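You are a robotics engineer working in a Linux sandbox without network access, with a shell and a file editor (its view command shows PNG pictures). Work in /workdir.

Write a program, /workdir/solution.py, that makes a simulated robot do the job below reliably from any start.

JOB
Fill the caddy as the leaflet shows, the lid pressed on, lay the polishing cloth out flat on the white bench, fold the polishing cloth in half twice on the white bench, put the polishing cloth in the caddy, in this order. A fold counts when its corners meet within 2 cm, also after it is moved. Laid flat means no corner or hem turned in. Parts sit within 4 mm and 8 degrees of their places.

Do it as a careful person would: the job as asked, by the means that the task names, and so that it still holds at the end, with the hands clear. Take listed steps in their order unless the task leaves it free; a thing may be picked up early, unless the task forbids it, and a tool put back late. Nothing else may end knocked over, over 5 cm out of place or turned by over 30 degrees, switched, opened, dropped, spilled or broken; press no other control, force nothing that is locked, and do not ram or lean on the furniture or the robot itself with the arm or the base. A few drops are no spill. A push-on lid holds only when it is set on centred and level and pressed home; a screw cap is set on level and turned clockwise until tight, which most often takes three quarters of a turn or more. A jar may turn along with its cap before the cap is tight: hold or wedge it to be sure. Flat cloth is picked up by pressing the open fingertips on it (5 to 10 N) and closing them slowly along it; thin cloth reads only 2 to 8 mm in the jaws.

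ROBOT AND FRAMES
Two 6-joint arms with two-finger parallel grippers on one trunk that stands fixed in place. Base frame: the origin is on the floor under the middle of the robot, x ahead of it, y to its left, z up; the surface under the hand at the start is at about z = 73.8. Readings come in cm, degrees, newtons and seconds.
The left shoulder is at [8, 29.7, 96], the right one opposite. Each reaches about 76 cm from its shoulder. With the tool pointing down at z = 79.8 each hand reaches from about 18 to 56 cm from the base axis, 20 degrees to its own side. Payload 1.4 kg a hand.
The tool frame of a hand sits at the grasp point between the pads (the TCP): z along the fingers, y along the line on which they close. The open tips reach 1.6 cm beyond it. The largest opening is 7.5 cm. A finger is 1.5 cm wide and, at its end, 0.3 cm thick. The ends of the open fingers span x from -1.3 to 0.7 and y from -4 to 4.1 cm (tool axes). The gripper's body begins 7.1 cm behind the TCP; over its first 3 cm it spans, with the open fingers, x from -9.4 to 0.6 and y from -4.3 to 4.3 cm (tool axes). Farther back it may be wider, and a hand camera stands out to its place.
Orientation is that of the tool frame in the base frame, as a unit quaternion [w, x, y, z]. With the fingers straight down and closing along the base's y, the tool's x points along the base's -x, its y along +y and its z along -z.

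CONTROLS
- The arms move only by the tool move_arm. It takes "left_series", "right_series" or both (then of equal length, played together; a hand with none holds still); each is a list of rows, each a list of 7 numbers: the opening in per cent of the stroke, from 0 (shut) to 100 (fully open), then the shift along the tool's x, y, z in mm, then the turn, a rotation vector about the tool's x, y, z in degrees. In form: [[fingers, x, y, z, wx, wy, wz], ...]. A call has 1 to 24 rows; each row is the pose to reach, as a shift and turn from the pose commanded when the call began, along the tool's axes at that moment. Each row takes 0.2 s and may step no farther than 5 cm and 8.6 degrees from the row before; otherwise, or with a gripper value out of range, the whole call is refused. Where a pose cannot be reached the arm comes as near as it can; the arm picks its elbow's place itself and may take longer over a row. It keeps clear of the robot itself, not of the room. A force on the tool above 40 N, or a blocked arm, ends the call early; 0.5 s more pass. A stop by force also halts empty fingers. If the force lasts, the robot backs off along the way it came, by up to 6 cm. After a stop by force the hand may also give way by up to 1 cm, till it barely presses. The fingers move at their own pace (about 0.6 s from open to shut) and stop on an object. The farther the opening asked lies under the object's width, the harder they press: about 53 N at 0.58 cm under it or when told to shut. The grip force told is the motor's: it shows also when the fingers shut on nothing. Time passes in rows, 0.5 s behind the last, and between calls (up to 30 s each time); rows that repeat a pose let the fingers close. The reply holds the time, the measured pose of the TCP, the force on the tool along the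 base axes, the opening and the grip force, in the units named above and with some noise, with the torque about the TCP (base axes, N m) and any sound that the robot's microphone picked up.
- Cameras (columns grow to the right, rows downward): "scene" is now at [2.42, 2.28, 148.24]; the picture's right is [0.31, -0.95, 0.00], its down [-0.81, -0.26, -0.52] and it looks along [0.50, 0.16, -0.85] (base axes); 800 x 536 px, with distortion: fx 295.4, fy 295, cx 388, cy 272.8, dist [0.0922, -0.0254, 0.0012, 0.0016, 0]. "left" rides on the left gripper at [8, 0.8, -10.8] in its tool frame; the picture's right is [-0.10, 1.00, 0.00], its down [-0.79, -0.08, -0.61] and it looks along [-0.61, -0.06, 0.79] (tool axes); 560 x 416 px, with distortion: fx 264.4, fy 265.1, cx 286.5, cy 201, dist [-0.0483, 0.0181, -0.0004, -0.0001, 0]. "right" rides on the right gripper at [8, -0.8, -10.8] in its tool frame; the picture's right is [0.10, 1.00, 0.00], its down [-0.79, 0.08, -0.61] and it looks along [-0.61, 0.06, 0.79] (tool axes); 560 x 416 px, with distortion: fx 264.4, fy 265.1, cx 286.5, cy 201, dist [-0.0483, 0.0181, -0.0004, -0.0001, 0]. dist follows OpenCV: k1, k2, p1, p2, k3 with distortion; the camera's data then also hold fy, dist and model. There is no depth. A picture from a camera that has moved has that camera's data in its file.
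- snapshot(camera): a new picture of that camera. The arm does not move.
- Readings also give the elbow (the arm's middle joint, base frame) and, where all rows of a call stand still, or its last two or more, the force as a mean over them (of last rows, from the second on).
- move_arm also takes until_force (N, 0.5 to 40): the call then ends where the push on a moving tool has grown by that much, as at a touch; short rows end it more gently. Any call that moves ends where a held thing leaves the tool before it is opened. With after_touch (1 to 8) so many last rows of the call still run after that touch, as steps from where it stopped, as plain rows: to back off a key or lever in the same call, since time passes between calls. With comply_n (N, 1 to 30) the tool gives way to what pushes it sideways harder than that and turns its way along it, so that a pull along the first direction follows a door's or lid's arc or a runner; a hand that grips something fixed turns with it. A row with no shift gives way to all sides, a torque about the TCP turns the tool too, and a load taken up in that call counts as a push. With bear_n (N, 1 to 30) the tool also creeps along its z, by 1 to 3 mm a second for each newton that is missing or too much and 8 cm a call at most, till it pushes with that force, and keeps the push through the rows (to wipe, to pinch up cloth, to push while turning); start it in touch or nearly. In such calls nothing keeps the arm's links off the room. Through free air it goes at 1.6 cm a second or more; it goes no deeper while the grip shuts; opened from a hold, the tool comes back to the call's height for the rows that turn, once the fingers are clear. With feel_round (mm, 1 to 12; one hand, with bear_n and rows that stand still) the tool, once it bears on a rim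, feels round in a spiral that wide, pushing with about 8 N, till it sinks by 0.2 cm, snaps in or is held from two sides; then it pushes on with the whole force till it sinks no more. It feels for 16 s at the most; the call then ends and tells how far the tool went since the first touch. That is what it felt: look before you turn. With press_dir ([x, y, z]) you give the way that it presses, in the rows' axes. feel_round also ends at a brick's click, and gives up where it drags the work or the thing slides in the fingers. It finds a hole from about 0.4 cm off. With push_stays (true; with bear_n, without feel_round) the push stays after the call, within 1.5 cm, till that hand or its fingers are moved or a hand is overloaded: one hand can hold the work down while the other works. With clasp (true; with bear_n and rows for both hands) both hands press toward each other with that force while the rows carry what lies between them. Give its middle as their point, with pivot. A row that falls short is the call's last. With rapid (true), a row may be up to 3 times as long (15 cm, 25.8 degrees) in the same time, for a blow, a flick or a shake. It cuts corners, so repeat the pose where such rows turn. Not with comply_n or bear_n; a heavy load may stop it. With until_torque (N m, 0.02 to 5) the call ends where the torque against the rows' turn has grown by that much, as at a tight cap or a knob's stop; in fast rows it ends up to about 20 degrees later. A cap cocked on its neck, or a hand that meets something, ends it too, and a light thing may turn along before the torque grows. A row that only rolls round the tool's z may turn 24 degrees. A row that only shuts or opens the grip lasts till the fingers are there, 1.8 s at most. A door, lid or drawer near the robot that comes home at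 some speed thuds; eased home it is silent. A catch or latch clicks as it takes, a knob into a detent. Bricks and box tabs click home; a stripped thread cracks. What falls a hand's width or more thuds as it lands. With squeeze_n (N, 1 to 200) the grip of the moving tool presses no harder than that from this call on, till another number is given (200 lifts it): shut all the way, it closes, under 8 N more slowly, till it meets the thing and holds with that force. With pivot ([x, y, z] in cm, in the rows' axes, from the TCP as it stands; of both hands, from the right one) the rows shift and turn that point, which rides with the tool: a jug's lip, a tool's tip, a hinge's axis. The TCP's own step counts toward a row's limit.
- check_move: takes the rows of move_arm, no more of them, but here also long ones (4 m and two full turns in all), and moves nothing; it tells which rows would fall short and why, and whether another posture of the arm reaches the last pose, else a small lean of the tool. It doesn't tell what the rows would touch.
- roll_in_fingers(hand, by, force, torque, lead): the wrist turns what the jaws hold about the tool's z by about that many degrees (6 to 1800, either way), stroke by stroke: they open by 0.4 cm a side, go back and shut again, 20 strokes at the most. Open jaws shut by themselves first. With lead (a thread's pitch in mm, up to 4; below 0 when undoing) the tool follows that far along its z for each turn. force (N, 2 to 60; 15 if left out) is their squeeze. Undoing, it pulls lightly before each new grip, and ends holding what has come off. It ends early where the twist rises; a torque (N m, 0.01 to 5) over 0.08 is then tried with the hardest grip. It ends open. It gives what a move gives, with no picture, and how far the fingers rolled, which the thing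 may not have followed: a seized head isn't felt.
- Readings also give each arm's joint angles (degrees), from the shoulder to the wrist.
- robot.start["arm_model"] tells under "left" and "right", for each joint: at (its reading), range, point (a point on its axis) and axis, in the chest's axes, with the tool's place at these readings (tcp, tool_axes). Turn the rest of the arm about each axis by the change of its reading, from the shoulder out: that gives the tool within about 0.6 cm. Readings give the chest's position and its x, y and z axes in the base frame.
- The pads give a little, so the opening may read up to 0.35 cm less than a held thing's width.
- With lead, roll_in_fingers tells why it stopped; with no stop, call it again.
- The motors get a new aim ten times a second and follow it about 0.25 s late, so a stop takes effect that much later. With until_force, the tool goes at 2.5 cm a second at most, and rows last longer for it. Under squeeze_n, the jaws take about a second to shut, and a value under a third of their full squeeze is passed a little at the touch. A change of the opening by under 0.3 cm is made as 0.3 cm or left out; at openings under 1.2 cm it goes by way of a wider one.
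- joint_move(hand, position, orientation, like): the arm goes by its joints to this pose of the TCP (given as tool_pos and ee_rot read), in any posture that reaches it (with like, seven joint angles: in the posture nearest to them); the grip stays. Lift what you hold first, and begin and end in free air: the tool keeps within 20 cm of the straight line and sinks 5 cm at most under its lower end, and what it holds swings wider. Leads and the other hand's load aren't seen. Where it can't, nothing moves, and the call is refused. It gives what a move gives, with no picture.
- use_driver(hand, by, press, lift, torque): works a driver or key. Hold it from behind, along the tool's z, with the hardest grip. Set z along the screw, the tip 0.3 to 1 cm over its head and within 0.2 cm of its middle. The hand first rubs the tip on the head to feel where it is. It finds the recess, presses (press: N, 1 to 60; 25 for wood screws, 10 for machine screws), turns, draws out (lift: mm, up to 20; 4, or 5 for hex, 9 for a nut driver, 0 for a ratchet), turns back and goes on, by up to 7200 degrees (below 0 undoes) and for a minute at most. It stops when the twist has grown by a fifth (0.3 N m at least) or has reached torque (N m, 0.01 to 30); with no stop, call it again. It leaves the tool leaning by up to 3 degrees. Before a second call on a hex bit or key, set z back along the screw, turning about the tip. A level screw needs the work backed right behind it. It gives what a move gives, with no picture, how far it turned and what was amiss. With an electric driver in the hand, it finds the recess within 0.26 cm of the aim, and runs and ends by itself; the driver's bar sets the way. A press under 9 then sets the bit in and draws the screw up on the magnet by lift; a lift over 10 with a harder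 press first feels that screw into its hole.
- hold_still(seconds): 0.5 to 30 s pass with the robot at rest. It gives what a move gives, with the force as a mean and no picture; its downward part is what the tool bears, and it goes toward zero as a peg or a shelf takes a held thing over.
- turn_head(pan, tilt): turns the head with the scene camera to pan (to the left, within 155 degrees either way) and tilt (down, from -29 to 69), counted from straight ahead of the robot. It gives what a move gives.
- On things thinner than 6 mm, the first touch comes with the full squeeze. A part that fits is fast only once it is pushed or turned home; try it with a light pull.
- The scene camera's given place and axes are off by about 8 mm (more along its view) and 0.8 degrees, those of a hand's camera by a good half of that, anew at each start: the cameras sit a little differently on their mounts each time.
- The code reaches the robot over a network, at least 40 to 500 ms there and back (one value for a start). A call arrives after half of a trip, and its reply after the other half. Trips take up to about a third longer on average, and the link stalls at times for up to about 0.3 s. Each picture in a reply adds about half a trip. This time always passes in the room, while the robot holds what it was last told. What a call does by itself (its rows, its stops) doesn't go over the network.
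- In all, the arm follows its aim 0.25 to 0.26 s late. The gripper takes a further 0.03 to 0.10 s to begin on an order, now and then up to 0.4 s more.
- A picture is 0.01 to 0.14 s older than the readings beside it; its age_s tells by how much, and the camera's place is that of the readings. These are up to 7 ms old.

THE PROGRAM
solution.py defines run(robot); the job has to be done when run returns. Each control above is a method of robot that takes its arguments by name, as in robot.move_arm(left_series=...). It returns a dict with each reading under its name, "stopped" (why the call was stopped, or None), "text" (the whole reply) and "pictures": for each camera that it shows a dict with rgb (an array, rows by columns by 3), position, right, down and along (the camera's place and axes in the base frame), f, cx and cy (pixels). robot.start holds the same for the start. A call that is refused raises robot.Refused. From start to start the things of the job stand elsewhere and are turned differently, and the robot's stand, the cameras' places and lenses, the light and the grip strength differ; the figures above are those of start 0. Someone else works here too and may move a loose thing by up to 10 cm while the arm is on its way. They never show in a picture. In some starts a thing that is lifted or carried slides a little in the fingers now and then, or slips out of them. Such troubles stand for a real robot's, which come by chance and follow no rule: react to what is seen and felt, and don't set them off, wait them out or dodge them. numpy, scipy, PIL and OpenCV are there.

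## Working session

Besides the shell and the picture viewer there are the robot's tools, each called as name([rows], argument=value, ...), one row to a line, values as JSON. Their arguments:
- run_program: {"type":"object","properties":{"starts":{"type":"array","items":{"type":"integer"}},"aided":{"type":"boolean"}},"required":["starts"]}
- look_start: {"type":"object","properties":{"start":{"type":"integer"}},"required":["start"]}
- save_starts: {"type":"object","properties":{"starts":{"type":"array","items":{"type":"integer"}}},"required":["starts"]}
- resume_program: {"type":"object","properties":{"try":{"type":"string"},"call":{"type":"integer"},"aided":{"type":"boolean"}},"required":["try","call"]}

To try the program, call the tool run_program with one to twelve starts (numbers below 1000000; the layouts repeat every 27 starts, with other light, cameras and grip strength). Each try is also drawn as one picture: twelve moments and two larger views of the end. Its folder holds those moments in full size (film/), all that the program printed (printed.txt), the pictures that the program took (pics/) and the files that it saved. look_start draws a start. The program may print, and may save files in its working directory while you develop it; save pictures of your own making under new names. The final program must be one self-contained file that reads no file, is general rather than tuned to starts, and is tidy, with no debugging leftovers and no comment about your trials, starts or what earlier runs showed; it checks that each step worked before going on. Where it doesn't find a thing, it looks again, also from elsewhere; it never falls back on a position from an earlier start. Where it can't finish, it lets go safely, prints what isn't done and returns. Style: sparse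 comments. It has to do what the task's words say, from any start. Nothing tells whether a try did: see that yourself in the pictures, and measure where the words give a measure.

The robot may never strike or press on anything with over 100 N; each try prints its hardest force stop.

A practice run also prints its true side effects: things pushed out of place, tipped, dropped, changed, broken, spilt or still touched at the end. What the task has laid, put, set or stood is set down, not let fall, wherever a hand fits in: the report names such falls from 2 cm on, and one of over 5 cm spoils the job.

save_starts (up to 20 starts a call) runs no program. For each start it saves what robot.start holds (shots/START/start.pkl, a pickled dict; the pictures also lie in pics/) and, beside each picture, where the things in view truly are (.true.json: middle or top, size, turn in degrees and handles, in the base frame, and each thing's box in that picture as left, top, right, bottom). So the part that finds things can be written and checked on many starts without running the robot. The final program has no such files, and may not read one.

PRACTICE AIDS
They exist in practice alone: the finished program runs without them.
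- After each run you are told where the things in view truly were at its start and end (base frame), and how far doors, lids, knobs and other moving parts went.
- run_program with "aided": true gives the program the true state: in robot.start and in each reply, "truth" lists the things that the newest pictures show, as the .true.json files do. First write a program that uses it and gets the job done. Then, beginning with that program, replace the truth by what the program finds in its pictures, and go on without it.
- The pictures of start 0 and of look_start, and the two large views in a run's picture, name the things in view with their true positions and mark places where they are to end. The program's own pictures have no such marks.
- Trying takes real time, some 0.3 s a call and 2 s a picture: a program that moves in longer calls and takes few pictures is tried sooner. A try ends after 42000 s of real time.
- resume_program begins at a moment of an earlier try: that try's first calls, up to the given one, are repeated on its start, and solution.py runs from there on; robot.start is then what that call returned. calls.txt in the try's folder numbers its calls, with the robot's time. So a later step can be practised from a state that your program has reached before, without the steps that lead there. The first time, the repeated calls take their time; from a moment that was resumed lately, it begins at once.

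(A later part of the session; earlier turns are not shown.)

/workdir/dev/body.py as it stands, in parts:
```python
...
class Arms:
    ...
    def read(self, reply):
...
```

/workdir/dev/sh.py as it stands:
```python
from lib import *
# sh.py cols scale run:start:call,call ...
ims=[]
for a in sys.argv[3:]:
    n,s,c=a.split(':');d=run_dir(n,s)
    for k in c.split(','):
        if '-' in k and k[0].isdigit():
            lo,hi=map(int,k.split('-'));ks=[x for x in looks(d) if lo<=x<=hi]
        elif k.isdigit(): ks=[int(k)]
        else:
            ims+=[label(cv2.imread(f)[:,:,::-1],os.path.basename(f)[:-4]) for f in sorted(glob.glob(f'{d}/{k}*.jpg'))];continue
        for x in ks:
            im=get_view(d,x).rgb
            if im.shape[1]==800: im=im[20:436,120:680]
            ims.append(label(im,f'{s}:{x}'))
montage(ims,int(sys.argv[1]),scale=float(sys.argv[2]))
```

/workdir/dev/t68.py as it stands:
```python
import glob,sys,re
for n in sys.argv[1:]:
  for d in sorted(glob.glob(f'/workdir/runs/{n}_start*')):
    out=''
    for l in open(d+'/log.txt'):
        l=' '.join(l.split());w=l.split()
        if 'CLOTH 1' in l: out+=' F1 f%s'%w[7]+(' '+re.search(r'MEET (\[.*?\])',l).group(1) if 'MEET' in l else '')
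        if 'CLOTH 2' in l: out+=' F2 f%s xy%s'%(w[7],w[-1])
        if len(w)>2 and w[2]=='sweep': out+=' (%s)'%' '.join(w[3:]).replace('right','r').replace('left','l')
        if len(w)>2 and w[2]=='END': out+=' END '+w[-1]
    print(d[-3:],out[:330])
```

run_program(starts=[189,191,196,198,200,202,205,207,211,212,213,214], aided=true)

```text
start 189: the program ran to its end; ended at 204 s after 129 calls; force stops 0; side effects: none; picture: runs/129_start189/film.png
truly, at the start (base frame, cm): caddy middle [47.7, -22.0, 75.9], turned -82.0 degrees; beeswax tin middle [57.6, 19.8, 76.6], turned 144.0 degrees; round wax brush middle [45.8, 0.0, 79.9], turned -113.0 degrees; small oil flask middle [63.8, 9.1, 78.6], turned -163.0 degrees; cork block middle [33.8, 10.0, 76.8], turned 8.0 degrees; tin lid middle [48.9, 9.8, 75.0], turned -8.0 degrees; polishing cloth middle [41.7, 37.4, 76.5], its own corners [[45.5, 33.4, 74.5], [49.9, 39.1, 76.2], [38.7, 40.0, 79.3], [29.1, 34.1, 74.5]], 22% lying open; white bench top [58.6, 9.8, 74.4], turned -81.0 degrees; caddy top [43.8, -22.5, 75.0], turned -82.0 degrees; sawdust sack middle [45.2, -69.8, 83.6]; black bag middle [25.4, -75.9, 80.8]; brush stand middle [53.8, -4.1, 75.6], turned -81.0 degrees
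truly, at the end (base frame, cm): caddy middle [47.7, -22.0, 75.9], turned -82.0 degrees; beeswax tin middle [57.4, -13.3, 77.2], turned 124.0 degrees; round wax brush middle [45.8, 0.0, 79.9], turned -113.0 degrees; small oil flask middle [63.8, 9.1, 78.6], turned -163.0 degrees; cork block middle [33.8, 10.0, 76.8], turned 8.0 degrees; tin lid middle [57.4, -13.3, 79.2], turned 0.0 degrees; polishing cloth middle [41.7, 37.4, 76.5], its own corners [[45.5, 33.4, 74.5], [49.9, 39.1, 76.2], [38.7, 40.0, 79.3], [29.1, 34.1, 74.5]], 22% lying open; white bench top [58.6, 9.8, 74.4], turned -81.0 degrees; caddy top [43.7, -22.6, 75.0], turned -82.0 degrees
Stopped, as the lid wasn't found. Not packed: lid, brush, flask, cork, cloth.
tin@45 51:the lid wasn't where it had been seen 109:the lid has slipped MEET [ 7.4 12.2] all 21.5 xy 21.4 real 188s

start 191: the program ran to its end; ended at 1714 s after 782 calls; force stops 0; side effects: none; picture: runs/129_start191/film.png
truly, at the start (base frame, cm): caddy middle [26.8, -52.5, 75.9], turned 68.0 degrees; beeswax tin middle [38.2, -18.4, 76.6], turned -167.0 degrees; round wax brush middle [53.4, -19.3, 79.9], turned 17.0 degrees; small oil flask middle [28.1, -30.6, 78.5], turned 9.0 degrees; cork block middle [41.6, -31.0, 76.8], turned -120.0 degrees; tin lid middle [34.0, -8.0, 74.9], turned 152.0 degrees; polishing cloth middle [53.7, 6.4, 76.5], its own corners [[54.5, 0.0, 74.5], [61.5, 0.0, 75.8], [57.8, 9.8, 75.3], [43.5, 9.5, 74.5]], 19% lying open; white bench top [52.1, -30.3, 74.4], turned -122.0 degrees; caddy top [30.5, -54.0, 75.0], turned 68.0 degrees; brush stand middle [39.3, -37.7, 75.6], turned -122.0 degrees; leaflet middle [64.8, -48.5, 87.6], turned -119.0 degrees
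truly, at the end (base frame, cm): caddy middle [26.8, -52.5, 75.9], turned 68.0 degrees; beeswax tin middle [14.1, -55.1, 77.2], turned 111.0 degrees; round wax brush middle [16.0, -50.3, 80.5], turned -15.0 degrees; small oil flask middle [17.6, -46.3, 79.1], turned 16.0 degrees; cork block middle [19.6, -41.1, 77.4], turned -112.0 degrees; tin lid middle [14.1, -55.1, 79.1], turned 50.0 degrees; polishing cloth middle [46.1, -15.7, 74.6], its own corners [[60.7, -29.3, 75.9], [58.7, -0.5, 76.5], [30.6, -2.0, 74.5], [32.9, -29.7, 76.9]], 95% lying open; white bench top [52.1, -30.3, 74.4], turned -122.0 degrees; caddy top [30.5, -54.0, 75.0], turned 68.0 degrees; brush stand middle [39.3, -37.7, 75.6], turned -122.0 degrees
KeyError: 'enough'
tin@34 lid@61 brush@84 flask@104 cork@142 a18 189:the cloth wasn't gripped a18 a21 a48 307:the cloth wasn't gripped a48 a88 411:the cloth wasn't gripped a87 a89 a97 a97 553:the cloth wasn't where it had been seen a94 a98 a98 654:the cloth wasn't where it had been seen a97 a98 a98 a98 744:the cloth wasn't where it had been seen a94 a97 real 3048s

start 196: the program ran to its end; ended at 1212 s after 625 calls; force stops 0; side effects: none; picture: runs/129_start196/film.png
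truly, at the start (base frame, cm): caddy middle [53.3, -23.3, 76.3], turned -96.0 degrees; beeswax tin middle [61.7, 17.6, 77.0], turned 18.0 degrees; round wax brush middle [64.2, 10.0, 80.3], turned 146.0 degrees; small oil flask middle [54.2, 3.0, 79.0], turned -13.0 degrees; cork block middle [45.8, 9.5, 77.2], turned -10.0 degrees; tin lid middle [53.8, 25.2, 75.4], turned -84.0 degrees; polishing cloth middle [39.6, 37.1, 77.2], its own corners [[43.0, 33.4, 74.9], [48.8, 41.9, 75.7], [41.4, 41.6, 79.2], [27.8, 36.1, 74.9]], 20% lying open; white bench top [61.0, 10.0, 74.8], turned -82.0 degrees; caddy top [49.3, -22.9, 75.4], turned -96.0 degrees; brush stand middle [56.0, -3.8, 76.0], turned -82.0 degrees
truly, at the end (base frame, cm): caddy middle [53.3, -23.3, 76.3], turned -95.0 degrees; beeswax tin middle [64.6, -17.2, 77.6], turned 5.0 degrees; round wax brush middle [64.2, -22.4, 80.9], turned 115.0 degrees; small oil flask middle [63.9, -26.9, 79.6], turned 11.0 degrees; cork block middle [63.3, -32.1, 77.8], turned -96.0 degrees; tin lid middle [64.6, -17.2, 79.5], turned -139.0 degrees; polishing cloth middle [50.5, -22.6, 76.1], its own corners [[41.9, -29.1, 75.9], [42.2, -28.6, 76.6], [41.7, -25.9, 75.8], [42.1, -26.1, 76.5]], 27% lying open; white bench top [61.0, 10.0, 74.8], turned -82.0 degrees; caddy top [49.3, -22.9, 75.4], turned -95.0 degrees
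44:the tin has slipped tin@70 lid@142 164:the place for the brush wasn't reached brush@202 flask@266 cork@288 a20 a28 331:the cloth wasn't where it had been seen a28 352:the cloth wasn't where it had been seen a29 a46 a90 a98 a98 F49 G27 G27 MEET [0.9 0.8] all 3.2 xy 3.2 real 1942s

start 198: the program ran to its end; ended at 1244 s after 539 calls; force stops 0; side effects: none; picture: runs/129_start198/film.png
truly, at the start (base frame, cm): caddy middle [50.2, -45.2, 74.9], turned -102.0 degrees; beeswax tin middle [47.3, -7.4, 75.6], turned 157.0 degrees; round wax brush middle [47.3, -15.4, 78.9], turned -65.0 degrees; small oil flask middle [56.3, -12.9, 77.5], turned -119.0 degrees; cork block middle [34.8, -8.0, 75.8], turned -176.0 degrees; tin lid middle [68.1, -8.0, 73.9], turned -56.0 degrees; polishing cloth middle [46.3, 16.8, 75.4], its own corners [[48.3, 12.4, 73.5], [53.8, 18.0, 74.3], [46.2, 22.1, 75.0], [32.5, 16.7, 73.5]], 24% lying open; white bench top [63.6, -11.7, 73.4], turned -99.0 degrees; caddy top [46.2, -44.3, 74.0], turned -102.0 degrees; brush stand middle [54.8, -23.5, 74.6], turned -99.0 degrees
truly, at the end (base frame, cm): caddy middle [50.2, -45.2, 74.9], turned -102.0 degrees; beeswax tin middle [62.4, -40.3, 76.2], turned 86.0 degrees; round wax brush middle [61.7, -45.5, 79.5], turned -97.0 degrees; small oil flask middle [60.3, -49.9, 78.1], turned -100.0 degrees; cork block middle [59.3, -55.2, 76.4], turned 78.0 degrees; tin lid middle [62.4, -40.3, 78.1], turned -67.0 degrees; polishing cloth middle [46.4, -44.2, 74.5], its own corners [[37.7, -46.7, 74.1], [38.3, -48.7, 75.3], [38.1, -49.6, 74.1], [38.2, -49.9, 75.3]], 26% lying open; white bench top [63.6, -11.7, 73.4], turned -99.0 degrees; caddy top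 [46.3, -44.3, 74.0], turned -102.0 degrees
tin@56 lid@84 brush@118 flask@145 cork@166 a25 a58 a93 a96 a96 a96 F47 G24 G25 MEET [2.4 1.2] all 3.5 xy 3.2 real 2171s

start 200: the program ran to its end; ended at 788 s after 483 calls; force stops 0; side effects: none; picture: runs/129_start200/film.png
truly, at the start (base frame, cm): caddy middle [40.9, -38.5, 74.8], turned -95.0 degrees; beeswax tin middle [56.3, -0.8, 75.5], turned -13.0 degrees; round wax brush middle [55.5, -12.2, 78.8], turned -153.0 degrees; small oil flask middle [45.5, -15.3, 77.4], turned 97.0 degrees; cork block middle [29.2, -5.1, 75.7], turned -17.0 degrees; tin lid middle [38.6, -8.2, 73.8], turned 20.0 degrees; polishing cloth middle [49.4, 21.3, 75.6], its own corners [[52.6, 16.6, 73.4], [58.5, 20.8, 75.5], [50.3, 25.4, 79.9], [38.0, 20.9, 73.4]], 20% lying open; white bench top [59.8, -10.3, 73.3], turned -102.0 degrees; caddy top [36.9, -38.2, 73.9], turned -95.0 degrees; brush stand middle [50.3, -21.6, 74.5], turned -102.0 degrees
truly, at the end (base frame, cm): caddy middle [41.2, -38.6, 74.8], turned -94.0 degrees; beeswax tin middle [52.4, -32.2, 76.1], turned -48.0 degrees; round wax brush middle [52.1, -37.4, 79.4], turned 172.0 degrees; small oil flask middle [51.7, -41.8, 78.0], turned 22.0 degrees; cork block middle [51.4, -47.2, 76.3], turned -95.0 degrees; tin lid middle [52.4, -32.2, 78.0], turned -16.0 degrees; polishing cloth middle [37.4, -37.6, 74.3], its own corners [[44.2, -44.5, 74.8], [43.5, -45.3, 74.9], [43.3, -45.5, 74.6], [43.2, -45.9, 74.5]], 26% lying open; white bench top [59.8, -10.3, 73.3], turned -102.0 degrees; caddy top [37.2, -38.3, 73.9], turned -94.0 degrees
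tin@46 lid@71 brush@102 flask@134 cork@207 a22 a67 a97 a97 F50 G26 G26 MEET [1.1 0.4] all 1.7 xy 1.7 real 1416s

start 202: the program ran to its end; ended at 953 s after 434 calls; force stops 0; side effects: none; picture: runs/129_start202/film.png
truly, at the start (base frame, cm): caddy middle [46.6, -20.2, 75.8], turned -76.0 degrees; beeswax tin middle [49.7, 26.5, 76.5], turned -121.0 degrees; round wax brush middle [31.2, -4.3, 79.8], turned 30.0 degrees; small oil flask middle [47.0, 7.0, 78.5], turned -4.0 degrees; cork block middle [35.0, 3.6, 76.7], turned 107.0 degrees; tin lid middle [38.8, 22.8, 74.9], turned -49.0 degrees; polishing cloth middle [34.1, 40.9, 76.3], its own corners [[38.1, 38.1, 74.4], [41.9, 45.0, 76.4], [31.1, 41.5, 79.6], [23.0, 36.2, 74.4]], 21% lying open; white bench top [56.2, 13.3, 74.3], turned -80.0 degrees; caddy top [42.7, -21.1, 74.9], turned -76.0 degrees; brush stand middle [51.7, -0.7, 75.5], turned -80.0 degrees
truly, at the end (base frame, cm): caddy middle [46.6, -20.2, 75.8], turned -76.0 degrees; beeswax tin middle [55.2, -10.6, 77.1], turned -156.0 degrees; round wax brush middle [56.5, -15.6, 80.4], turned -6.0 degrees; small oil flask middle [57.8, -20.1, 79.1], turned 30.0 degrees; cork block middle [59.0, -25.3, 77.3], turned 105.0 degrees; tin lid middle [55.2, -10.6, 79.0], turned -84.0 degrees; polishing cloth middle [43.2, -21.9, 75.3], its own corners [[33.8, -18.1, 75.7], [34.4, -16.8, 75.8], [35.6, -16.5, 75.1], [34.1, -18.2, 75.5]], 27% lying open; white bench top [56.2, 13.3, 74.3], turned -80.0 degrees; caddy top [42.7, -21.1, 74.9], turned -76.0 degrees
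tin@46 lid@75 brush@99 flask@128 cork@151 a23 a35 a61 a96 a96 F49 G26 G27 MEET [0.4 1.4] all 2.5 xy 2.4 real 1700s

start 205: the program ran to its end; ended at 1071 s after 518 calls; force stops 0; side effects: none; picture: runs/129_start205/film.png
truly, at the start (base frame, cm): caddy middle [54.6, -19.7, 74.8], turned 94.0 degrees; beeswax tin middle [45.6, 10.5, 75.5], turned 47.0 degrees; round wax brush middle [62.2, 10.4, 78.8], turned 76.0 degrees; small oil flask middle [38.2, 17.0, 77.5], turned -49.0 degrees; cork block middle [54.8, 17.3, 75.7], turned 5.0 degrees; tin lid middle [36.6, 6.4, 73.9], turned 66.0 degrees; polishing cloth middle [34.1, 40.9, 75.8], its own corners [[36.5, 37.6, 73.4], [43.2, 41.5, 75.2], [31.9, 44.9, 77.8], [22.1, 39.5, 73.4]], 18% lying open; white bench top [57.1, 13.8, 73.3], turned -76.0 degrees; caddy top [58.6, -19.4, 73.9], turned 94.0 degrees; brush stand middle [53.6, -0.5, 74.5], turned -76.0 degrees
truly, at the end (base frame, cm): caddy middle [54.6, -19.7, 74.8], turned 94.0 degrees; beeswax tin middle [44.3, -27.6, 76.1], turned 1.0 degrees; round wax brush middle [44.0, -22.4, 79.4], turned 40.0 degrees; small oil flask middle [43.8, -17.9, 78.1], turned -96.0 degrees; cork block middle [43.3, -12.4, 76.3], turned -86.0 degrees; tin lid middle [44.3, -27.6, 78.0], turned 39.0 degrees; polishing cloth middle [58.9, -19.1, 74.4], its own corners [[53.0, -26.7, 75.5], [52.2, -26.0, 75.2], [51.3, -24.9, 74.2], [51.7, -26.0, 74.0]], 26% lying open; white bench top [57.1, 13.8, 73.3], turned -76.0 degrees; caddy top [58.6, -19.4, 73.9], turned 94.0 degrees
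tin@40 lid@70 brush@97 flask@124 126:the cork wasn't where it had been seen cork@174 a20 a31 a42 a80 a97 a98 a98 F50 G26 G26 G26 MEET [1.1 1.2] all 2.8 xy 2.5 real 1907s

start 207: the program ran to its end; ended at 1105 s after 625 calls; force stops 0; side effects: none; picture: runs/129_start207/film.png
truly, at the start (base frame, cm): caddy middle [62.0, -22.2, 74.9], turned -97.0 degrees; beeswax tin middle [53.6, 7.9, 75.6], turned 12.0 degrees; round wax brush middle [61.1, 12.1, 78.9], turned -81.0 degrees; small oil flask middle [46.2, 0.5, 77.5], turned 24.0 degrees; cork block middle [72.0, 3.5, 75.8], turned 88.0 degrees; tin lid middle [52.7, 18.2, 73.9], turned -174.0 degrees; polishing cloth middle [44.8, 42.0, 76.1], its own corners [[48.8, 40.7, 73.4], [53.4, 47.9, 74.8], [42.4, 46.8, 75.1], [35.7, 33.5, 73.4]], 17% lying open; white bench top [67.4, 12.2, 73.4], turned -81.0 degrees; caddy top [58.0, -21.7, 73.9], turned -97.0 degrees; brush stand middle [62.7, -1.8, 74.6], turned -81.0 degrees
truly, at the end (base frame, cm): caddy middle [62.2, -22.2, 74.9], turned -97.0 degrees; beeswax tin middle [73.9, -16.3, 76.2], turned -8.0 degrees; round wax brush middle [73.0, -21.5, 79.5], turned -112.0 degrees; small oil flask middle [72.6, -25.9, 78.1], turned 17.0 degrees; cork block middle [72.0, -31.4, 76.4], turned 82.0 degrees; tin lid middle [73.9, -16.3, 78.0], turned 149.0 degrees; polishing cloth middle [58.1, -20.8, 74.6], its own corners [[49.4, -26.6, 75.7], [50.4, -25.7, 75.0], [50.4, -26.2, 75.1], [51.1, -27.6, 75.9]], 27% lying open; white bench top [67.4, 12.2, 73.4], turned -81.0 degrees; caddy top [58.2, -21.7, 73.9], turned -97.0 degrees
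tin@38 lid@75 95:the place for the brush wasn't reached brush@140 flask@170 170:no hand can bring the cork to its place 194:the cork wasn't where it had been seen cork@230 a16 a28 a55 a32 343:the cloth wasn't where it had been seen a32 a57 a97 a97 a96 F49 G26 G26 MEET [1.5 1.8] all 2.2 xy 2.0 real 1829s

start 211: the program ran to its end; ended at 869 s after 436 calls; force stops 0; side effects: none; picture: runs/129_start211/film.png
truly, at the start (base frame, cm): caddy middle [37.8, -38.7, 75.7], turned -92.0 degrees; beeswax tin middle [59.3, -17.8, 76.4], turned -5.0 degrees; round wax brush middle [40.4, -19.7, 79.7], turned 166.0 degrees; small oil flask middle [34.5, -13.6, 78.4], turned -110.0 degrees; cork block middle [64.3, 2.1, 76.6], turned 156.0 degrees; tin lid middle [40.7, 4.2, 74.8], turned -155.0 degrees; polishing cloth middle [47.4, 19.4, 76.9], its own corners [[50.7, 15.6, 74.3], [56.8, 23.1, 77.2], [46.9, 23.5, 76.6], [34.1, 18.7, 74.3]], 22% lying open; white bench top [58.3, -10.1, 74.2], turned -98.0 degrees; caddy top [33.8, -38.5, 74.8], turned -92.0 degrees; brush stand middle [49.7, -22.1, 75.4], turned -98.0 degrees
truly, at the end (base frame, cm): caddy middle [37.8, -38.7, 75.7], turned -92.0 degrees; beeswax tin middle [48.9, -31.9, 77.0], turned -28.0 degrees; round wax brush middle [48.7, -37.1, 80.3], turned 144.0 degrees; small oil flask middle [48.6, -41.4, 79.0], turned 170.0 degrees; cork block middle [48.4, -46.9, 77.2], turned 89.0 degrees; tin lid middle [48.9, -31.9, 78.9], turned 113.0 degrees; polishing cloth middle [28.5, -31.1, 76.2], its own corners [[40.2, -44.4, 74.9], [26.6, -32.9, 74.9], [29.4, -14.3, 74.3], [20.6, -32.0, 77.3]], 47% lying open; white bench top [58.3, -10.1, 74.2], turned -98.0 degrees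; caddy top [33.8, -38.5, 74.8], turned -92.0 degrees
tin@40 lid@67 brush@99 flask@133 cork@187 a21 a67 a99 a99 F50 G26 G27 MEET [17.8 20. ] all 32.0 xy 32.0 real 1550s

start 212: the program ran to its end; ended at 866 s after 442 calls; force stops 0; side effects: none; picture: runs/129_start212/film.png
truly, at the start (base frame, cm): caddy middle [50.2, -30.9, 75.7], turned -76.0 degrees; beeswax tin middle [42.3, -7.9, 76.4], turned 139.0 degrees; round wax brush middle [60.6, 1.8, 79.7], turned 162.0 degrees; small oil flask middle [32.9, -7.2, 78.4], turned -94.0 degrees; cork block middle [51.0, 0.0, 76.6], turned 49.0 degrees; tin lid middle [35.2, 4.2, 74.8], turned 42.0 degrees; polishing cloth middle [39.1, 26.9, 76.5], its own corners [[42.7, 22.6, 74.3], [46.7, 28.2, 74.9], [37.1, 29.2, 79.4], [27.3, 22.1, 74.3]], 22% lying open; white bench top [62.3, 3.7, 74.2], turned -84.0 degrees; caddy top [46.3, -31.8, 74.8], turned -76.0 degrees; brush stand middle [56.8, -10.0, 75.4], turned -84.0 degrees
truly, at the end (base frame, cm): caddy middle [50.2, -30.9, 75.7], turned -76.0 degrees; beeswax tin middle [58.9, -21.3, 77.0], turned 123.0 degrees; round wax brush middle [60.2, -26.4, 80.3], turned 137.0 degrees; small oil flask middle [61.3, -30.7, 79.0], turned 160.0 degrees; cork block middle [62.6, -36.1, 77.2], turned 103.0 degrees; tin lid middle [58.9, -21.3, 78.9], turned 6.0 degrees; polishing cloth middle [46.9, -32.1, 75.3], its own corners [[42.0, -40.6, 75.1], [41.1, -40.0, 75.3], [41.7, -40.3, 75.6], [41.4, -40.7, 74.9]], 26% lying open; white bench top [62.3, 3.7, 74.2], turned -84.0 degrees; caddy top [46.3, -31.8, 74.8], turned -76.0 degrees
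tin@36 lid@64 brush@96 flask@120 cork@164 a23 a67 a88 a98 a98 F51 G26 G26 MEET [0.6 0.7] all 1.1 xy 1.1 real 1579s

start 213: the program ran to its end; ended at 1227 s after 552 calls; force stops 0; side effects: none; picture: runs/129_start213/film.png
truly, at the start (base frame, cm): caddy middle [50.5, -26.0, 75.5], turned -94.0 degrees; beeswax tin middle [57.3, 11.7, 76.2], turned -14.0 degrees; round wax brush middle [46.6, 6.0, 79.5], turned 156.0 degrees; small oil flask middle [40.7, 11.5, 78.1], turned -110.0 degrees; cork block middle [37.3, -1.6, 76.4], turned -166.0 degrees; tin lid middle [55.4, 1.6, 74.5], turned 165.0 degrees; polishing cloth middle [33.7, 31.6, 76.1], its own corners [[36.4, 28.2, 74.1], [41.2, 34.3, 76.3], [33.4, 33.9, 80.7], [21.6, 28.8, 74.1]], 22% lying open; white bench top [56.8, 5.0, 74.0], turned -88.0 degrees; caddy top [46.5, -25.7, 74.6], turned -94.0 degrees; brush stand middle [50.4, -8.2, 75.2], turned -88.0 degrees
truly, at the end (base frame, cm): caddy middle [50.5, -26.0, 75.5], turned -94.0 degrees; beeswax tin middle [61.8, -19.8, 76.8], turned -83.0 degrees; round wax brush middle [61.5, -24.8, 80.1], turned 121.0 degrees; small oil flask middle [61.2, -29.4, 78.7], turned -105.0 degrees; cork block middle [60.6, -34.8, 77.0], turned 85.0 degrees; tin lid middle [61.8, -19.8, 78.7], turned 130.0 degrees; polishing cloth middle [46.9, -25.3, 75.0], its own corners [[39.7, -31.8, 75.8], [39.4, -31.5, 75.8], [38.7, -31.3, 75.2], [39.0, -31.4, 75.1]], 27% lying open; white bench top [56.8, 5.0, 74.0], turned -88.0 degrees; caddy top [46.5, -25.7, 74.6], turned -94.0 degrees
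28:the tin has slipped tin@57 lid@83 brush@107 flask@141 cork@169 a23 a46 a58 a93 a98 a98 F50 G27 G26 MEET [0.4 0.3] all 1.3 xy 1.1 real 2171s

start 214: the program ran to its end; ended at 848 s after 471 calls; force stops 0; side effects: none; picture: runs/129_start214/film.png
truly, at the start (base frame, cm): caddy middle [56.7, -15.1, 75.8], turned -68.0 degrees; beeswax tin middle [48.3, 16.2, 76.5], turned -92.0 degrees; round wax brush middle [50.4, 2.1, 79.8], turned -82.0 degrees; small oil flask middle [54.3, 26.4, 78.5], turned 85.0 degrees; cork block middle [59.0, 13.9, 76.7], turned -178.0 degrees; tin lid middle [40.1, 27.3, 74.9], turned -63.0 degrees; polishing cloth middle [35.0, 42.0, 76.2], its own corners [[38.8, 39.8, 74.4], [42.4, 46.6, 75.8], [33.4, 44.6, 80.0], [24.6, 34.9, 74.4]], 25% lying open; white bench top [62.0, 17.4, 74.3], turned -76.0 degrees; caddy top [53.0, -16.6, 74.9], turned -68.0 degrees; brush stand middle [58.4, 3.1, 75.5], turned -76.0 degrees
truly, at the end (base frame, cm): caddy middle [56.8, -15.1, 75.8], turned -68.0 degrees; beeswax tin middle [64.3, -4.4, 77.1], turned -121.0 degrees; round wax brush middle [66.1, -9.2, 80.4], turned -100.0 degrees; small oil flask middle [67.7, -13.5, 79.1], turned 55.0 degrees; cork block middle [69.6, -18.3, 77.3], turned 112.0 degrees; tin lid middle [64.3, -4.4, 79.0], turned -102.0 degrees; polishing cloth middle [49.0, 25.4, 74.8], its own corners [[54.1, 24.3, 74.7], [35.5, 28.5, 75.5], [37.3, 11.3, 74.6], [63.9, 15.5, 75.9]], 70% lying open; white bench top [62.0, 17.4, 74.3], turned -76.0 degrees; caddy top [53.1, -16.6, 74.9], turned -68.0 degrees
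KeyError: 'enough'
ad been seen a73 419:the cloth wasn't where it had been seen a73 426:the cloth wasn't where it had been seen a73 433:the cloth wasn't where it had been seen a73 440:the cloth wasn't where it had been seen a73 447:the cloth wasn't where it had been seen a73 454:the cloth wasn't where it had been seen a73 461:the cloth wasn't where it had been seen a73 468:the cloth wasn't where it had been seen a73 real 1015s
```

```bash
cd /workdir/dev; python t68.py 129; python t53.py 129; python t61.py 129
```

```text
189  END 21.4
191  (r 15 7.00 0.10) (r 22 7.00 0.00) (r 10 0.24 0.40) (r 15 7.00 0.10) (r 22 7.02 0.00) (r 10 7.04 0.00) (r 18 1.20 0.30) (r 15 6.98 0.20) (r 22 0.24 0.80)
196  (l 15 0.21 0.90) (r 15 0.21 1.40) F1 f0.54 [1.4 1.4] (l 15 0.30 1.80) F2 f2.22 xy2.8 F2 f1.85 xy3.0 (r 15 0.46 3.00) END 3.2
198  (l 15 7.16 0.50) (l 22 7.00 0.00) (l 10 7.00 0.00) (l 18 0.26 0.00) (r 15 7.03 0.00) (r 22 7.03 0.00) (r 10 0.00 0.50) (r 18 0.26 0.60) F1 f0.74 [1.8 2.5] (l 15 1.25 2.20) F2 f0.81 xy1.9 F2 f0.42 xy1.5 (r 15 0.49 2.20) END 3.2
200  (l 15 0.20 1.30) (r 15 0.20 1.50) F1 f0.57 [0.8 0.2] (l 15 0.26 1.10) F2 f0.81 xy1.1 F2 f0.58 xy1.1 (r 15 0.49 2.30) END 1.7
202  (l 15 7.00 0.50) (l 22 7.00 0.50) (l 10 0.20 0.80) (r 15 0.20 1.40) F1 f0.47 [0.7 1.4] (l 15 0.30 1.50) F2 f0.81 xy2.1 F2 f1.16 xy2.1 (r 15 0.45 2.40) END 2.4
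205  (r 15 0.20 1.00) (l 15 7.03 0.50) (l 22 7.03 0.60) (l 10 0.20 0.70) F1 f0.40 [1. 1.7] (l 15 0.29 1.70) F2 f0.90 xy1.8 F2 f0.96 xy1.8 F2 f0.93 xy1.8 (r 15 0.49 2.40) END 2.5
207  (l 15 0.22 1.10) (r 15 0.22 1.50) F1 f0.89 [1.3 0.6] (l 15 0.32 1.50) F2 f0.92 xy2.1 F2 f0.72 xy2.0 (r 15 0.50 3.50) END 2.0
211  (l 15 0.21 1.30) (r 15 0.21 1.70) F1 f0.47 [0.4 0.7] (l 15 0.27 1.30) F2 f0.93 xy2.4 F2 f1.26 xy2.4 (r 15 6.99 0.80) (r 22 1.22 0.90) END 32.0
212  (l 15 0.20 1.40) (r 15 0.20 1.40) F1 f0.46 [0.8 0.6] (l 15 0.29 1.00) F2 f0.62 xy1.3 F2 f0.89 xy1.2 (r 15 0.48 3.00) END 1.1
213  (r 15 6.97 0.00) (r 22 6.97 0.40) (r 10 6.97 0.10) (r 18 0.22 0.00) (l 15 7.02 0.00) (l 22 7.00 0.00) (l 10 7.02 0.00) (l 18 0.20 0.00) F1 f0.61 [1.2 1.5] (l 15 0.29 1.50) F2 f0.93 xy0.9 F2 f0.71 xy0.9 (r 15 0.48 2.70) END 1.1
214 
129_start196 ['l', 't12', 'a11'] G [0.3 0.1 0.1] [0. 0. 1.] [-2.2 -1.2  0.7] [-2.4 -0.8  1.2]
                                  S [-0.5 -0.2  0.5] [0.  0.  1.2] [ 2.7 -0.7  0.4] [ 2.5 -0.3  1.1]
129_start198 ['l', 't24', 'a11'] G [ 1.  -0.2  0.1] [0.  0.  2.1] [-0.7 -0.9  0.3] [-0.5 -0.3  1.6]
                                  S [ 0.2 -0.2  0.1] [0.  0.  1.3] [ 3.  -1.2  0.1] [ 1.2 -0.2  1.3]
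129_start200 ['l', 't24', 'a11'] G [ 0.3 -0.2  0.4] [0.  0.  0.7] [-0.3  0.   1.2] [0.5 0.9 1. ]
                                  S [ 0.1 -0.5  0.6] [0.  0.  0.7] [-0.2  0.2  1. ] [-0.8  1.   0.9]
129_start202 ['l', 't12', 'a11'] G [1.4 1.4 0.9] [0.  0.  0.1] [ 1.1 -0.7  0.8] [1.8 0.  0.9]
                                  S [ 1.2 -1.9  0.6] [0.  0.  0.2] [-0.1 -1.3  0.9] [ 1.  -2.2  0.8]
129_start205 ['l', 't24', 'a11'] G [1.5 0.9 0.1] [0.  0.  0.2] [0.8 0.6 1.5] [1.5 1.1 1.6]
                                  S [ 0.3 -1.1  0.1] [0.  0.  0.3] [ 0.8 -1.1  1.3] [ 1.6 -1.9  1.6]
129_start207 ['l', 't24', 'a11'] G [ 0.9 -0.3  0.7] [0.  0.  0.6] [ 1.6 -0.7  1.3] [1.7 1.3 2. ]
                                  S [ 0.1 -0.5  1.1] [0. 0. 1.] [-0.8 -1.   1.7] [ 1.  -1.8  1.9]
129_start211 ['l', 't24', 'a11'] G [0.4 0.4 0.5] [0.  0.  0.6] [-0.6 -1.7  0.6] [-0.1 -0.9  0.8]
129_start212 ['l', 't24', 'a11'] G [ 0.2 -0.3  0.1] [0.  0.  0.3] [-0.8 -0.9  0.4] [ 0.3 -0.2  0.8]
                                  S [ 0.1 -0.6  0.1] [0.  0.  0.3] [ 0.8 -0.7  0.5] [ 0.4 -0.2  0.8]
129_start213 ['l', 't12', 'a11'] G [-0.1 -0.9  0.8] [0.  0.  0.6] [0.2 0.  1.2] [0.1 0.  1. ]
                                  S [-0.3  0.   0.6] [0.  0.  0.5] [ 0.7 -0.4  1.2] [ 0.4 -0.1  1.2]
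G median [ 0.4 -0.2  0.4] [0.  0.  0.6] [-0.3 -0.7  0.8] [0.3 0.  1. ]
  xy [2.8 1.8 1.2 2.1 1.9 2.1 2.3 1.3 0.9] 3D [3.1 2.2 1.3 2.1 2.3 2.6 2.3 1.4 1. ]
  comp xy [2.8 1.4 0.9 1.9 1.7 1.9 1.6 0.5 1.7] 3D [3.  2.1 1.1 2.  2.1 2.4 1.6 0.7 1.8]
S median [ 0.1 -0.5  0.6] [0.  0.  0.6] [ 0.8 -0.9  0.9] [ 1.  -0.2  1.2]
  xy [3.2 3.2 1.7 2.4 2.5 2.1 1.1 1.1] 3D [3.2 3.4 1.8 2.5 2.8 2.2 1.1 1.2]
  comp xy [2.6 2.3 2.2 2.2 1.8 2.1 0.7 0.6] 3D [2.6 2.6 2.2 2.2 2.2 2.1 0.9 0.9]
196 | l1 c0.9 drift 0.5 held [-3.2 -0.1 -1. ] mate [-4.1 -1. ] miss [0.9 -1. 0.3] z 0.0 | r2 c1.4 drift -0.1 held [-3.3 0.1 -0.4] mate [-2.8 -2.4] miss [-0.4 0.3 1.3] z 0.0
198 | l1 c0.0 drift 0.2 held [-3.1 0.1 -1.9] mate [-3.1 -1. ] miss [-0. 1.5 0.9] z 0.9 | r2 c0.6 drift 0.4 held [-1.4 1.1 -1.4] mate [-1.6 -2.1] miss [0.1 1.2 2.2] z 0.0
200 | l1 c1.3 drift -0.0 held [-1.9 -0.7 -0.3] mate [-3. -1.8] miss [0.8 -0.1 0.2] z 0.2 | r2 c1.5 drift 0.1 held [-2.2 0.2 -0.2] mate [-2.3 -2.2] miss [0.1 0.1 0.2] z 0.0
202 | l1 c0.8 drift -0.4 held [-2.9 -0.5 -1.1] mate [-3.7 -1.4] miss [0.7 -0.2 0.1] z 0.0 | r2 c1.4 drift 0.2 held [-2.5 -0.6 -0.4] mate [-1.3 -1.1] miss [-1.4 -0.3 0.1] z 1.3
205 | l2 c0.7 drift -0.1 held [-2. -0.6 -1.2] mate [-3.3 -0.8] miss [0.9 0.1 0.4] z 0.0 | r1 c1.0 drift -0.1 held [-4. -0.2 -1.5] mate [-3.1 -2.3] miss [-0.9 1.3 -0.7] z 0.8
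207 | l1 c1.1 drift 0.2 held [-3.2 0.4 0.1] mate [-2.8 -1.9] miss [-0.6 -0.2 1.1] z 0.0 | r2 c1.5 drift -0.5 held [-2.5 -1. -0.8] mate [-2.5 -2.5] miss [0.2 0.6 -0.1] z 1.4
211 | l1 c1.3 drift 0.1 held [-2.8 -0.6 -0.4] mate [-3. -1.8] miss [0.2 0. 0.3] z 0.0 | r2 c1.7 drift -0.3 held [-3. -0.3 -0.5] mate [-2.1 -2.7] miss [-0.7 0.2 0.1] z 0.0
212 | l1 c1.4 drift 0.0 held [-2.9 0.2 -0.4] mate [-3.4 -1.1] miss [0.3 0.6 -0.1] z 0.6 | r2 c1.4 drift 0.0 held [-1.7 -0.1 -0.4] mate [-2.2 -1.4] miss [0.5 0.1 0.6] z 0.0
213 | l2 c0.0 drift -0.5 held [-2.2 -0. -0.5] mate [-3.5 -0.5] miss [0.9 -0.8 0.2] z 0.0 | r1 c0.0 drift 0.4 held [-4.1 0.3 -2.5] mate [-3.2 -2.2] miss [-0.6 1.2 0.7] z 0.0
```

```bash
cd /workdir/dev && sed -n 49,52p cdbg.py; cat t61.py | head -30; awk '/CLOTH 1/{p=1} p' /workdir/runs/129_start196/log.txt | grep -v "follow\|obs\|route\|look" | tr -s ' ' | cut -c1-200 | head -24
```

```text
def dbg_tell(rig, tag, hand, c):
    if not globals().get('DOWN'): return
    v = _D.view if tag == 'under' else rig.look(hand); cv2.imwrite('m%03d.jpg' % _D.calls, v.rgb[40:380, 95:475, ::-1]); P = _corners(rig); A = np.array([c.along, c.inward, UP]); o = rig.grounded(c.point)
    if P is not None: say('T', hand[0], tag, '%.2f' % rig.gap(hand), 'tip', _fmt(A @ (rig.tips(hand) - o)), 'b %d l' % rig.stance[hand][5], rig.reach(hand, rig.stance[hand])[1], *['%d' % k + _fmt(A @ (p - o)) for k, p in enumerate(P) if norm((p - c.point) * LEVEL) < (17 if rig.sides else 9)], _meet(P) if tag == 'off' else '')
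# first fold: per hand, climbed, corner drift during the sweep, and the final miss (along, short)
from lib import *
import re
np.set_printoptions(precision=1,suppress=True,linewidth=220)
def cor(r):
    t=r.get('truth');t=t['things'] if isinstance(t,dict) else t
    c=[x for x in t or [] if x['name']=='polishing cloth'];return np.array(c[0]['own_corners']) if c else None
def at(R,n):
    while cor(R[n][2]) is None or 'left_tool_pos' not in R[n][2]: n-=1
    return cor(R[n][2]),R[n][2]
for run in sys.argv[1:]:
  for d in sorted(glob.glob('/workdir/runs/%s_*'%run)):
    L=open(d+'/log.txt').read().splitlines();R=None
    for i,l in enumerate(L):
        if not(' T ' in l and ' down ' in l and re.search(r' b -?\d l',l)): continue
        R=R or pickle.load(open(d+'/replies.pkl','rb'));nd=int(l.split()[0]);no=int(L[[k for k in range(i,len(L)) if ' off ' in L[k]][0]].split()[0]);out=d[-3:]
        first={'l':'left','r':'right'}[l.split()[3]]
        for h in HANDS:
            j=max(k for k in range(i) if ' sweep '+h in L[k]);ns=int(L[j].split()[0]);nc=int(L[max(k for k in range(j) if ' corner ' in L[k])].split()[0])
            P0,_=at(R,nc);P1,s1=at(R,ns);k=np.argmin(norm(P1-s1[h+'_tool_pos']));Pd,sd=at(R,nd);Po,_=at(R,no)
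            m=min((k+1)%4,(k-1)%4,key=lambda x:norm(Po[x]-Po[k]));o=(m+2)%4;al=unit((Po[o]-Po[k])*LEVEL);inw=left_of(al)*np.sign(left_of(al)@(P0[m]-P0[k]));A=np.array([al,inw,UP]);B=np.array([al,-inw,UP])
            out+=' | %s%s c%s drift %s held %s mate %s miss %s z %.1f'%(h[0],'1' if h==first else '2',L[j].split()[-1][:3],'%.1f'%(A@(P1[k]-P0[k]))[0],B@(Pd[k]-sd[h+'_tool_pos']),(B@(Pd[m]-sd[h+'_tool_pos']))[:2],(B@(Po[k]-Po[m])),Po[m,2]-Po[:,2].min())
        print(re.sub(r' +',' ',out).replace('[ ','['))
545 1015s CLOTH 1 area 0.49 flaw 0.54 [ 0.2 -0.7 0. 0.5] 0.60 0.30 open 0.50 [0.1 1.4 0.4 0.1] MEET [1.4 1.4] all 29.3 xy 29.3
545 1015s STAGE s545
545 1015s FOLD 3.41 l t12 a11 at [32 31] in -90 pin t24
548 1024s corner [-0. -0.2] seen-true [-14.2 -0.3 -1.3]
551 1034s touch right [ 0.33 -0.21 -0.12]
554 1038s touch right [0.16 0. 0.37]
555 1038s corner [-0. -0.5] seen-true [-14.1 -0.1 0. ]
556 1042s touch left [0.08 0.23 0.19]
560 1047s touch left [-0.21 0.11 -0.44]
563 1056s T l under 6.99 tip [10.7 4.8 2.6] b -42 l 0 2[15.1 1.8 1.8] 3[14.3 1.7 2.1] 
566 1062s sweep left 15 0.30 1.80
569 1066s T l lift 0.30 tip [10.7 1.5 2.7] b -42 l 0 2[14.7 1.4 4.3] 3[13.9 1.2 4.2] 
574 1083s T l down 0.30 tip [9.6 2.4 1.8] b 24 l 0 0[15.0 0.4 0.1] 1[14.7 0.4 1.4] 2[12.8 1.6 3.3] 3[11.9 1.5 3.8] 
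577 1088s T l off 5.34 tip [10.8 0.0 9.8] b 0 l 0 0[15.0 0.4 0.1] 1[14.7 0.3 1.0] 2[12.5 -0.9 0.7] 3[12.3 -0.5 1.2] MEET [0.9 0.7] all 3.0 xy 2.8
579 1093s CLOTH 2 area 0.27 flaw 2.22 [2.9 0.3 0.6 0.6] 1.50 0.30 open 0.27 [0.1 1. 0.7 1.2] MEET [0.9 0.7] all 3.0 xy 2.8
579 1093s FOLD inf 
579 1093s lay 1.79 l [16 47]>[16 47] roll 46>-46 tilt 0 bank 0 lean 0
581 1104s touch left [0.21 0.14 0.09]
584 1108s touch left [0.07 0.2 0.02]
586 1117s shoved [-0.1 0.2 0.1]
589 1124s CLOTH 2 area 0.27 flaw 1.85 [0.6 0.6 1.1 2.4] 1.50 0.20 open 0.28 [0.1 1.1 0.6 1. ] MEET [1.1 0.6] all 3.2 xy 3.0
589 1124s FOLD 0.86 r t12 a0 at [34 2] in 95 pin t46
592 1138s touch left [-0.04 0.04 0.11]
595 1142s touch left [-0.13 0.31 -0.29]
```

```bash
cd /workdir/dev && cat > t69.py <<'EOF'
# second fold: error budget from the T lines
import glob,sys,re,numpy as np
np.set_printoptions(precision=1,suppress=True,linewidth=220)
def parse(l):
    tip=np.array(re.search(r'tip \[(.*?)\]',l).group(1).split(),float)
    return tip,{int(k):np.array(v.split(),float) for k,v in re.findall(r' (\d)\[(.*?)\]',l)},re.search(r' b (-?\d+)',l).group(1),int(l.split()[0])
rows=[]
for n in sys.argv[1:]:
  for d in sorted(glob.glob(f'/workdir/runs/{n}_start*')):
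    L=open(d+'/log.txt').read().splitlines();i=[k for k,l in enumerate(L) if 'CLOTH 2' in l]
    if not i: continue
    T=[l for l in L[:i[0]] if ' T ' in l];F=[l for l in L[:i[0]] if 'FOLD' in l][-1].split()
    (tl,Pl,_,nl),(td,Pd,b,nd),(to,Po,_,no)=map(parse,T[-3:])
    held=[k for k in Pl if k in Pd and k in Po];mate=[k for k in Pd if k not in Pl and k in Po]
    if len(held)!=2 or len(mate)!=2: print(d[-3:],'?');continue
    m=lambda P,ks:np.mean([P[k] for k in ks],0)
    row=np.r_[m(Pl,held)-tl,m(Pd,held)-td,td,m(Pd,mate)[:2],(m(Po,held)-m(Pd,held))[:2],(m(Po,held)-m(Po,mate))[:2]]
    if F[6]!='a3': rows.append(row)
    print(re.sub(r' +',' ',' '.join(map(str,[d[-3:],nl,nd,no,*F[4:7],'b'+b,'lift',row[:3],'down',row[3:6],'tip',row[6:9],'mate',row[9:11],'rel',row[11:13],'miss',row[13:]]))).replace('[ ','['))
print(np.median(rows,0));print(np.std(rows,0))
EOF
python t69.py 127 129
```

```text
171 ?
173 514 519 522 r t0 a10 b40 lift [3.9 -1. -0.6] down [2.3 1.1 0.4] tip [9.4 1.9 2.3] mate [13.2 2. ] rel [0.3 -3.2] miss [-0.8 -3.1]
174 458 463 466 l t12 a10 b40 lift [5. -0.7 1.6] down [4.2 -1.3 1.5] tip [9.3 1.8 2.5] mate [14.8 0.8] rel [0.3 -0.5] miss [-1.1 -0.8]
177 503 508 511 l t12 a10 b40 lift [4.9 -1.1 0.5] down [5.2 -1. 0.4] tip [9.2 1.9 2.4] mate [14.3 0.6] rel [-0.2 -0.8] miss [-0.1 -0.5]
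178 358 363 366 l t24 a10 b40 lift [3.9 -0.3 0.2] down [4. -0.7 -0.2] tip [9.3 1.8 2.4] mate [14.1 0.8] rel [0.3 -0.3] miss [-0.5 0. ]
181 1024 1029 1032 l t24 a10 b28 lift [4.1 -0.2 0.8] down [4. -1.1 0.2] tip [9.6 1.9 2.6] mate [14.2 0.3] rel [0.1 -1. ] miss [-0.5 -0.5]
182 546 551 554 l t24 a10 b40 lift [4. -0.1 1. ] down [4. -0.9 0.9] tip [9.2 1.8 2.3] mate [14.9 0.9] rel [0.2 -0.7] miss [-1.4 -0.7]
183 574 579 582 l t12 a10 b28 lift [4. 0.2 1.1] down [4.2 -1.1 0.6] tip [9.4 2.1 2.6] mate [13.8 0.7] rel [0. -0.9] miss [-0.4 -0.6]
186 ?
196 569 574 577 l t12 a11 b24 lift [3.6 -0.2 1.5] down [2.8 -0.8 1.7] tip [9.6 2.4 1.8] mate [14.8 0.4] rel [0. -2.2] miss [-2.4 -1. ]
198 480 485 489 l t24 a11 b16 lift [2.6 -0.8 1.6] down [2.7 -0.3 1.9] tip [10. 2.1 2.1] mate [14.3 0.1] rel [0.5 -2.2] miss [-1.1 -0.5]
200 427 432 435 l t24 a11 b28 lift [3.4 -1.4 -0.7] down [3.6 -1.2 -0.4] tip [10.1 2.2 2. ] mate [14. 0.2] rel [0.3 -0.3] miss [-0.1 0.6]
202 379 384 387 l t12 a11 b32 lift [4.4 -0.4 1.5] down [4.2 -0.9 1.5] tip [10.2 1.8 2.7] mate [13.9 0.7] rel [0.5 -1.2] miss [0.8 -1. ]
205 449 454 457 l t24 a11 b28 lift [3.9 -1.2 0.3] down [4.2 -0.2 1.1] tip [10.1 1.9 2.4] mate [13.8 0. ] rel [-0.1 -1.2] miss [0.4 0.4]
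207 569 574 577 l t24 a11 b28 lift [3.7 -0.9 0.2] down [4.1 -0.3 1.2] tip [10.3 1.7 2.8] mate [13.1 -0.4] rel [0.1 -1.4] miss [1.2 0.4]
211 368 374 377 l t24 a11 b20 lift [2.2 -0.6 1.5] down [2.8 -1.4 2.2] tip [10.3 2. 2.8] mate [13.9 0.1] rel [0.3 -2. ] miss [-0.6 -1.5]
212 389 394 397 l t24 a11 b36 lift [4.2 -0.8 1.1] down [3.9 -1. 0.8] tip [10.2 1.9 2.8] mate [14.6 0.4] rel [0.1 -0.9] miss [-0.3 -0.4]
213 494 499 502 l t12 a11 b36 lift [3.9 -0. 1.1] down [4. -0.9 0.1] tip [10.1 1.8 2.6] mate [14.1 0.2] rel [0.3 -0.4] miss [0.2 0.5]
[ 3.9 -0.6  1.   4.  -0.9  0.8  9.8  1.9  2.5 14.1  0.4  0.3 -0.9 -0.4 -0.5]
[0.7 0.4 0.7 0.7 0.6 0.7 0.4 0.2 0.3 0.5 0.5 0.2 0.8 0.9 0.9]
```

```bash
cd /workdir/dev && for s in 198 205 200 211; do echo == $s; awk '/CLOTH 2/{p=1} p' /workdir/runs/129_start$s/log.txt | grep " T \|sweep\|corner\|FOLD\|SLIP" | tr -s ' ' | cut -c1-170 | grep -v "FOLD inf" | head -14; done; python sh.py 6 0.8 129:198:m5 129:205:m5 129:211:m4
```

```text
== 198
501 1148s FOLD 0.87 r t0 a0 at [37 -9] in 87 pin t46
508 1166s corner [-0.1 0.1] seen-true [-0.5 0.3 0. ]
515 1183s T r under 7.16 tip [4.2 4.5 2.7] b 45 l 0 0[-0.9 2.2 1.9] 1[0.1 2.0 3.1] 2[0.1 1.7 2.5] 3[0.7 1.6 4.0] 
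518 1191s sweep right 15 0.49 2.20
521 1194s T r lift 0.49 tip [2.7 3.0 3.0] b 45 l 0 0[-0.6 4.1 4.7] 1[0.5 2.0 5.7] 2[0.7 1.8 5.2] 3[1.2 1.0 6.2] 
525 1207s T r lift 0.49 tip [6.8 6.8 28.7] b 16 l 1 0[4.0 8.8 30.7] 1[5.4 7.1 32.0] 2[5.2 6.8 31.7] 3[6.1 6.1 32.6] 
532 1233s T r down 0.49 tip [3.2 3.2 3.1] b 45 l 0 0[0.2 4.7 4.5] 1[1.1 2.4 5.6] 2[1.1 2.3 5.2] 3[1.7 1.3 6.1] 
535 1238s T r off 3.99 tip [2.0 2.3 10.1] b 0 l 0 0[-0.7 3.1 0.7] 1[0.3 1.3 1.9] 2[0.3 0.3 0.7] 3[0.5 0.1 1.9] MEET [2.4 1.2] all 3.5 xy 3.2
== 205
469 946s FOLD 5.55 r t12 a0 at [33 5] in 7 pin t46
478 979s FOLD 1.08 r t0 a0 at [33 2] in 95 pin t46
485 997s corner [-0. 0.3] seen-true [-0.6 -0.4 -1.4]
492 1011s T r under 7.00 tip [4.5 4.5 2.9] b 45 l 0 0[0.7 0.7 3.5] 1[0.2 2.3 3.3] 2[-0.5 2.4 1.7] 3[0.0 1.5 2.0] 
495 1018s sweep right 15 0.49 2.40
498 1021s T r lift 0.48 tip [2.8 3.1 2.6] b 45 l 0 0[1.3 0.8 5.6] 1[0.5 1.8 5.5] 2[-0.1 2.8 4.4] 3[0.3 2.4 4.5] 
503 1038s T r lift 0.48 tip [6.9 6.8 28.6] b 24 l 0 0[5.9 5.5 32.3] 1[5.0 6.5 32.3] 2[4.2 7.3 31.2] 3[4.4 6.8 31.3] 
511 1062s T r down 0.48 tip [3.6 3.5 3.3] b 45 l 0 0[2.4 1.5 6.7] 1[1.5 2.6 6.8] 2[1.0 3.7 5.7] 3[1.2 3.2 5.7] 
514 1067s T r off 3.98 tip [1.9 2.0 9.7] b 0 l 0 0[1.2 0.3 2.2] 1[0.4 1.1 1.9] 2[-0.4 2.2 0.9] 3[-0.1 1.1 0.7] MEET [1.1 1.2] all 2.8 xy 2.5
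== 200
447 710s FOLD 1.15 r t12 a0 at [33 -6] in 89 pin t46
454 726s corner [-0.2 0.1] seen-true [-0.3 0.3 -0.9]
461 740s T r under 7.00 tip [4.0 4.3 2.7] b 45 l 0 0[0.6 0.6 3.2] 1[-0.2 1.5 3.2] 2[-0.4 1.7 3.0] 3[-1.2 1.8 2.3] 
464 746s sweep right 15 0.49 2.30
467 749s T r lift 0.49 tip [2.9 3.0 3.2] b 45 l 0 0[1.4 0.7 5.8] 1[0.6 1.6 5.7] 2[0.4 1.7 5.4] 3[-0.2 2.2 5.1] 
471 761s T r lift 0.49 tip [6.8 6.7 29.2] b 12 l 1 0[6.1 5.6 32.5] 1[5.2 6.4 32.5] 2[5.0 6.5 32.3] 3[4.3 6.8 32.1] 
478 780s T r down 0.49 tip [3.6 3.3 3.7] b 37 l 0 0[3.0 1.3 6.5] 1[2.2 2.1 6.4] 2[2.0 2.2 6.2] 3[1.5 2.5 5.9] 
481 785s T r off 3.99 tip [2.0 2.1 9.5] b 0 l 0 0[1.6 -0.4 1.5] 1[0.8 0.2 1.6] 2[0.6 0.4 1.3] 3[0.1 0.5 1.2] MEET [1.1 0.4] all 1.7 xy 1.7
== 211
389 757s FOLD 0.90 r t12 a0 at [ 37 -11] in 111 pin t46
396 775s corner [ 0.7 -0.1] seen-true [-0.4 -0.2 -0.4]
403 791s T r under 6.99 tip [4.1 4.3 3.1] b 45 l 0 0[-2.4 3.3 0.9] 1[-3.1 4.5 0.4] 2[-2.0 3.8 0.3] 3[-1.7 3.6 0.2] 
403 791s sweep right 15 6.99 0.80
408 801s corner [-0.8 1.3] seen-true [ 0.4 -0.1 -0.3]
414 815s T r under 6.99 tip [4.4 4.3 3.1] b 45 l 0 0[-1.9 2.0 1.4] 1[-2.9 3.8 0.9] 2[-2.0 3.5 0.3] 3[-1.7 3.3 0.2] 
417 822s sweep right 22 1.22 0.90
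420 825s T r lift 1.22 tip [2.9 3.0 3.0] b 45 l 0 0[-1.4 2.0 2.4] 1[-2.7 2.2 2.1] 2[-1.6 2.0 2.1] 3[-1.6 2.3 1.0] 
424 837s T r lift 1.22 tip [6.8 6.6 29.0] b 16 l 0 0[3.0 4.6 29.9] 1[4.4 0.5 3.4] 2[0.7 6.0 0.1] 3[2.1 8.1 6.4] 
431 859s T r down 1.18 tip [3.6 3.6 3.6] b 37 l 1 0[1.7 1.8 1.6] 
434 864s T r off 3.97 tip [2.1 1.7 9.6] b 0 l 0 0[1.6 0.5 0.7] MEET [17.8 20. ] all 32.0 xy 32.0
```

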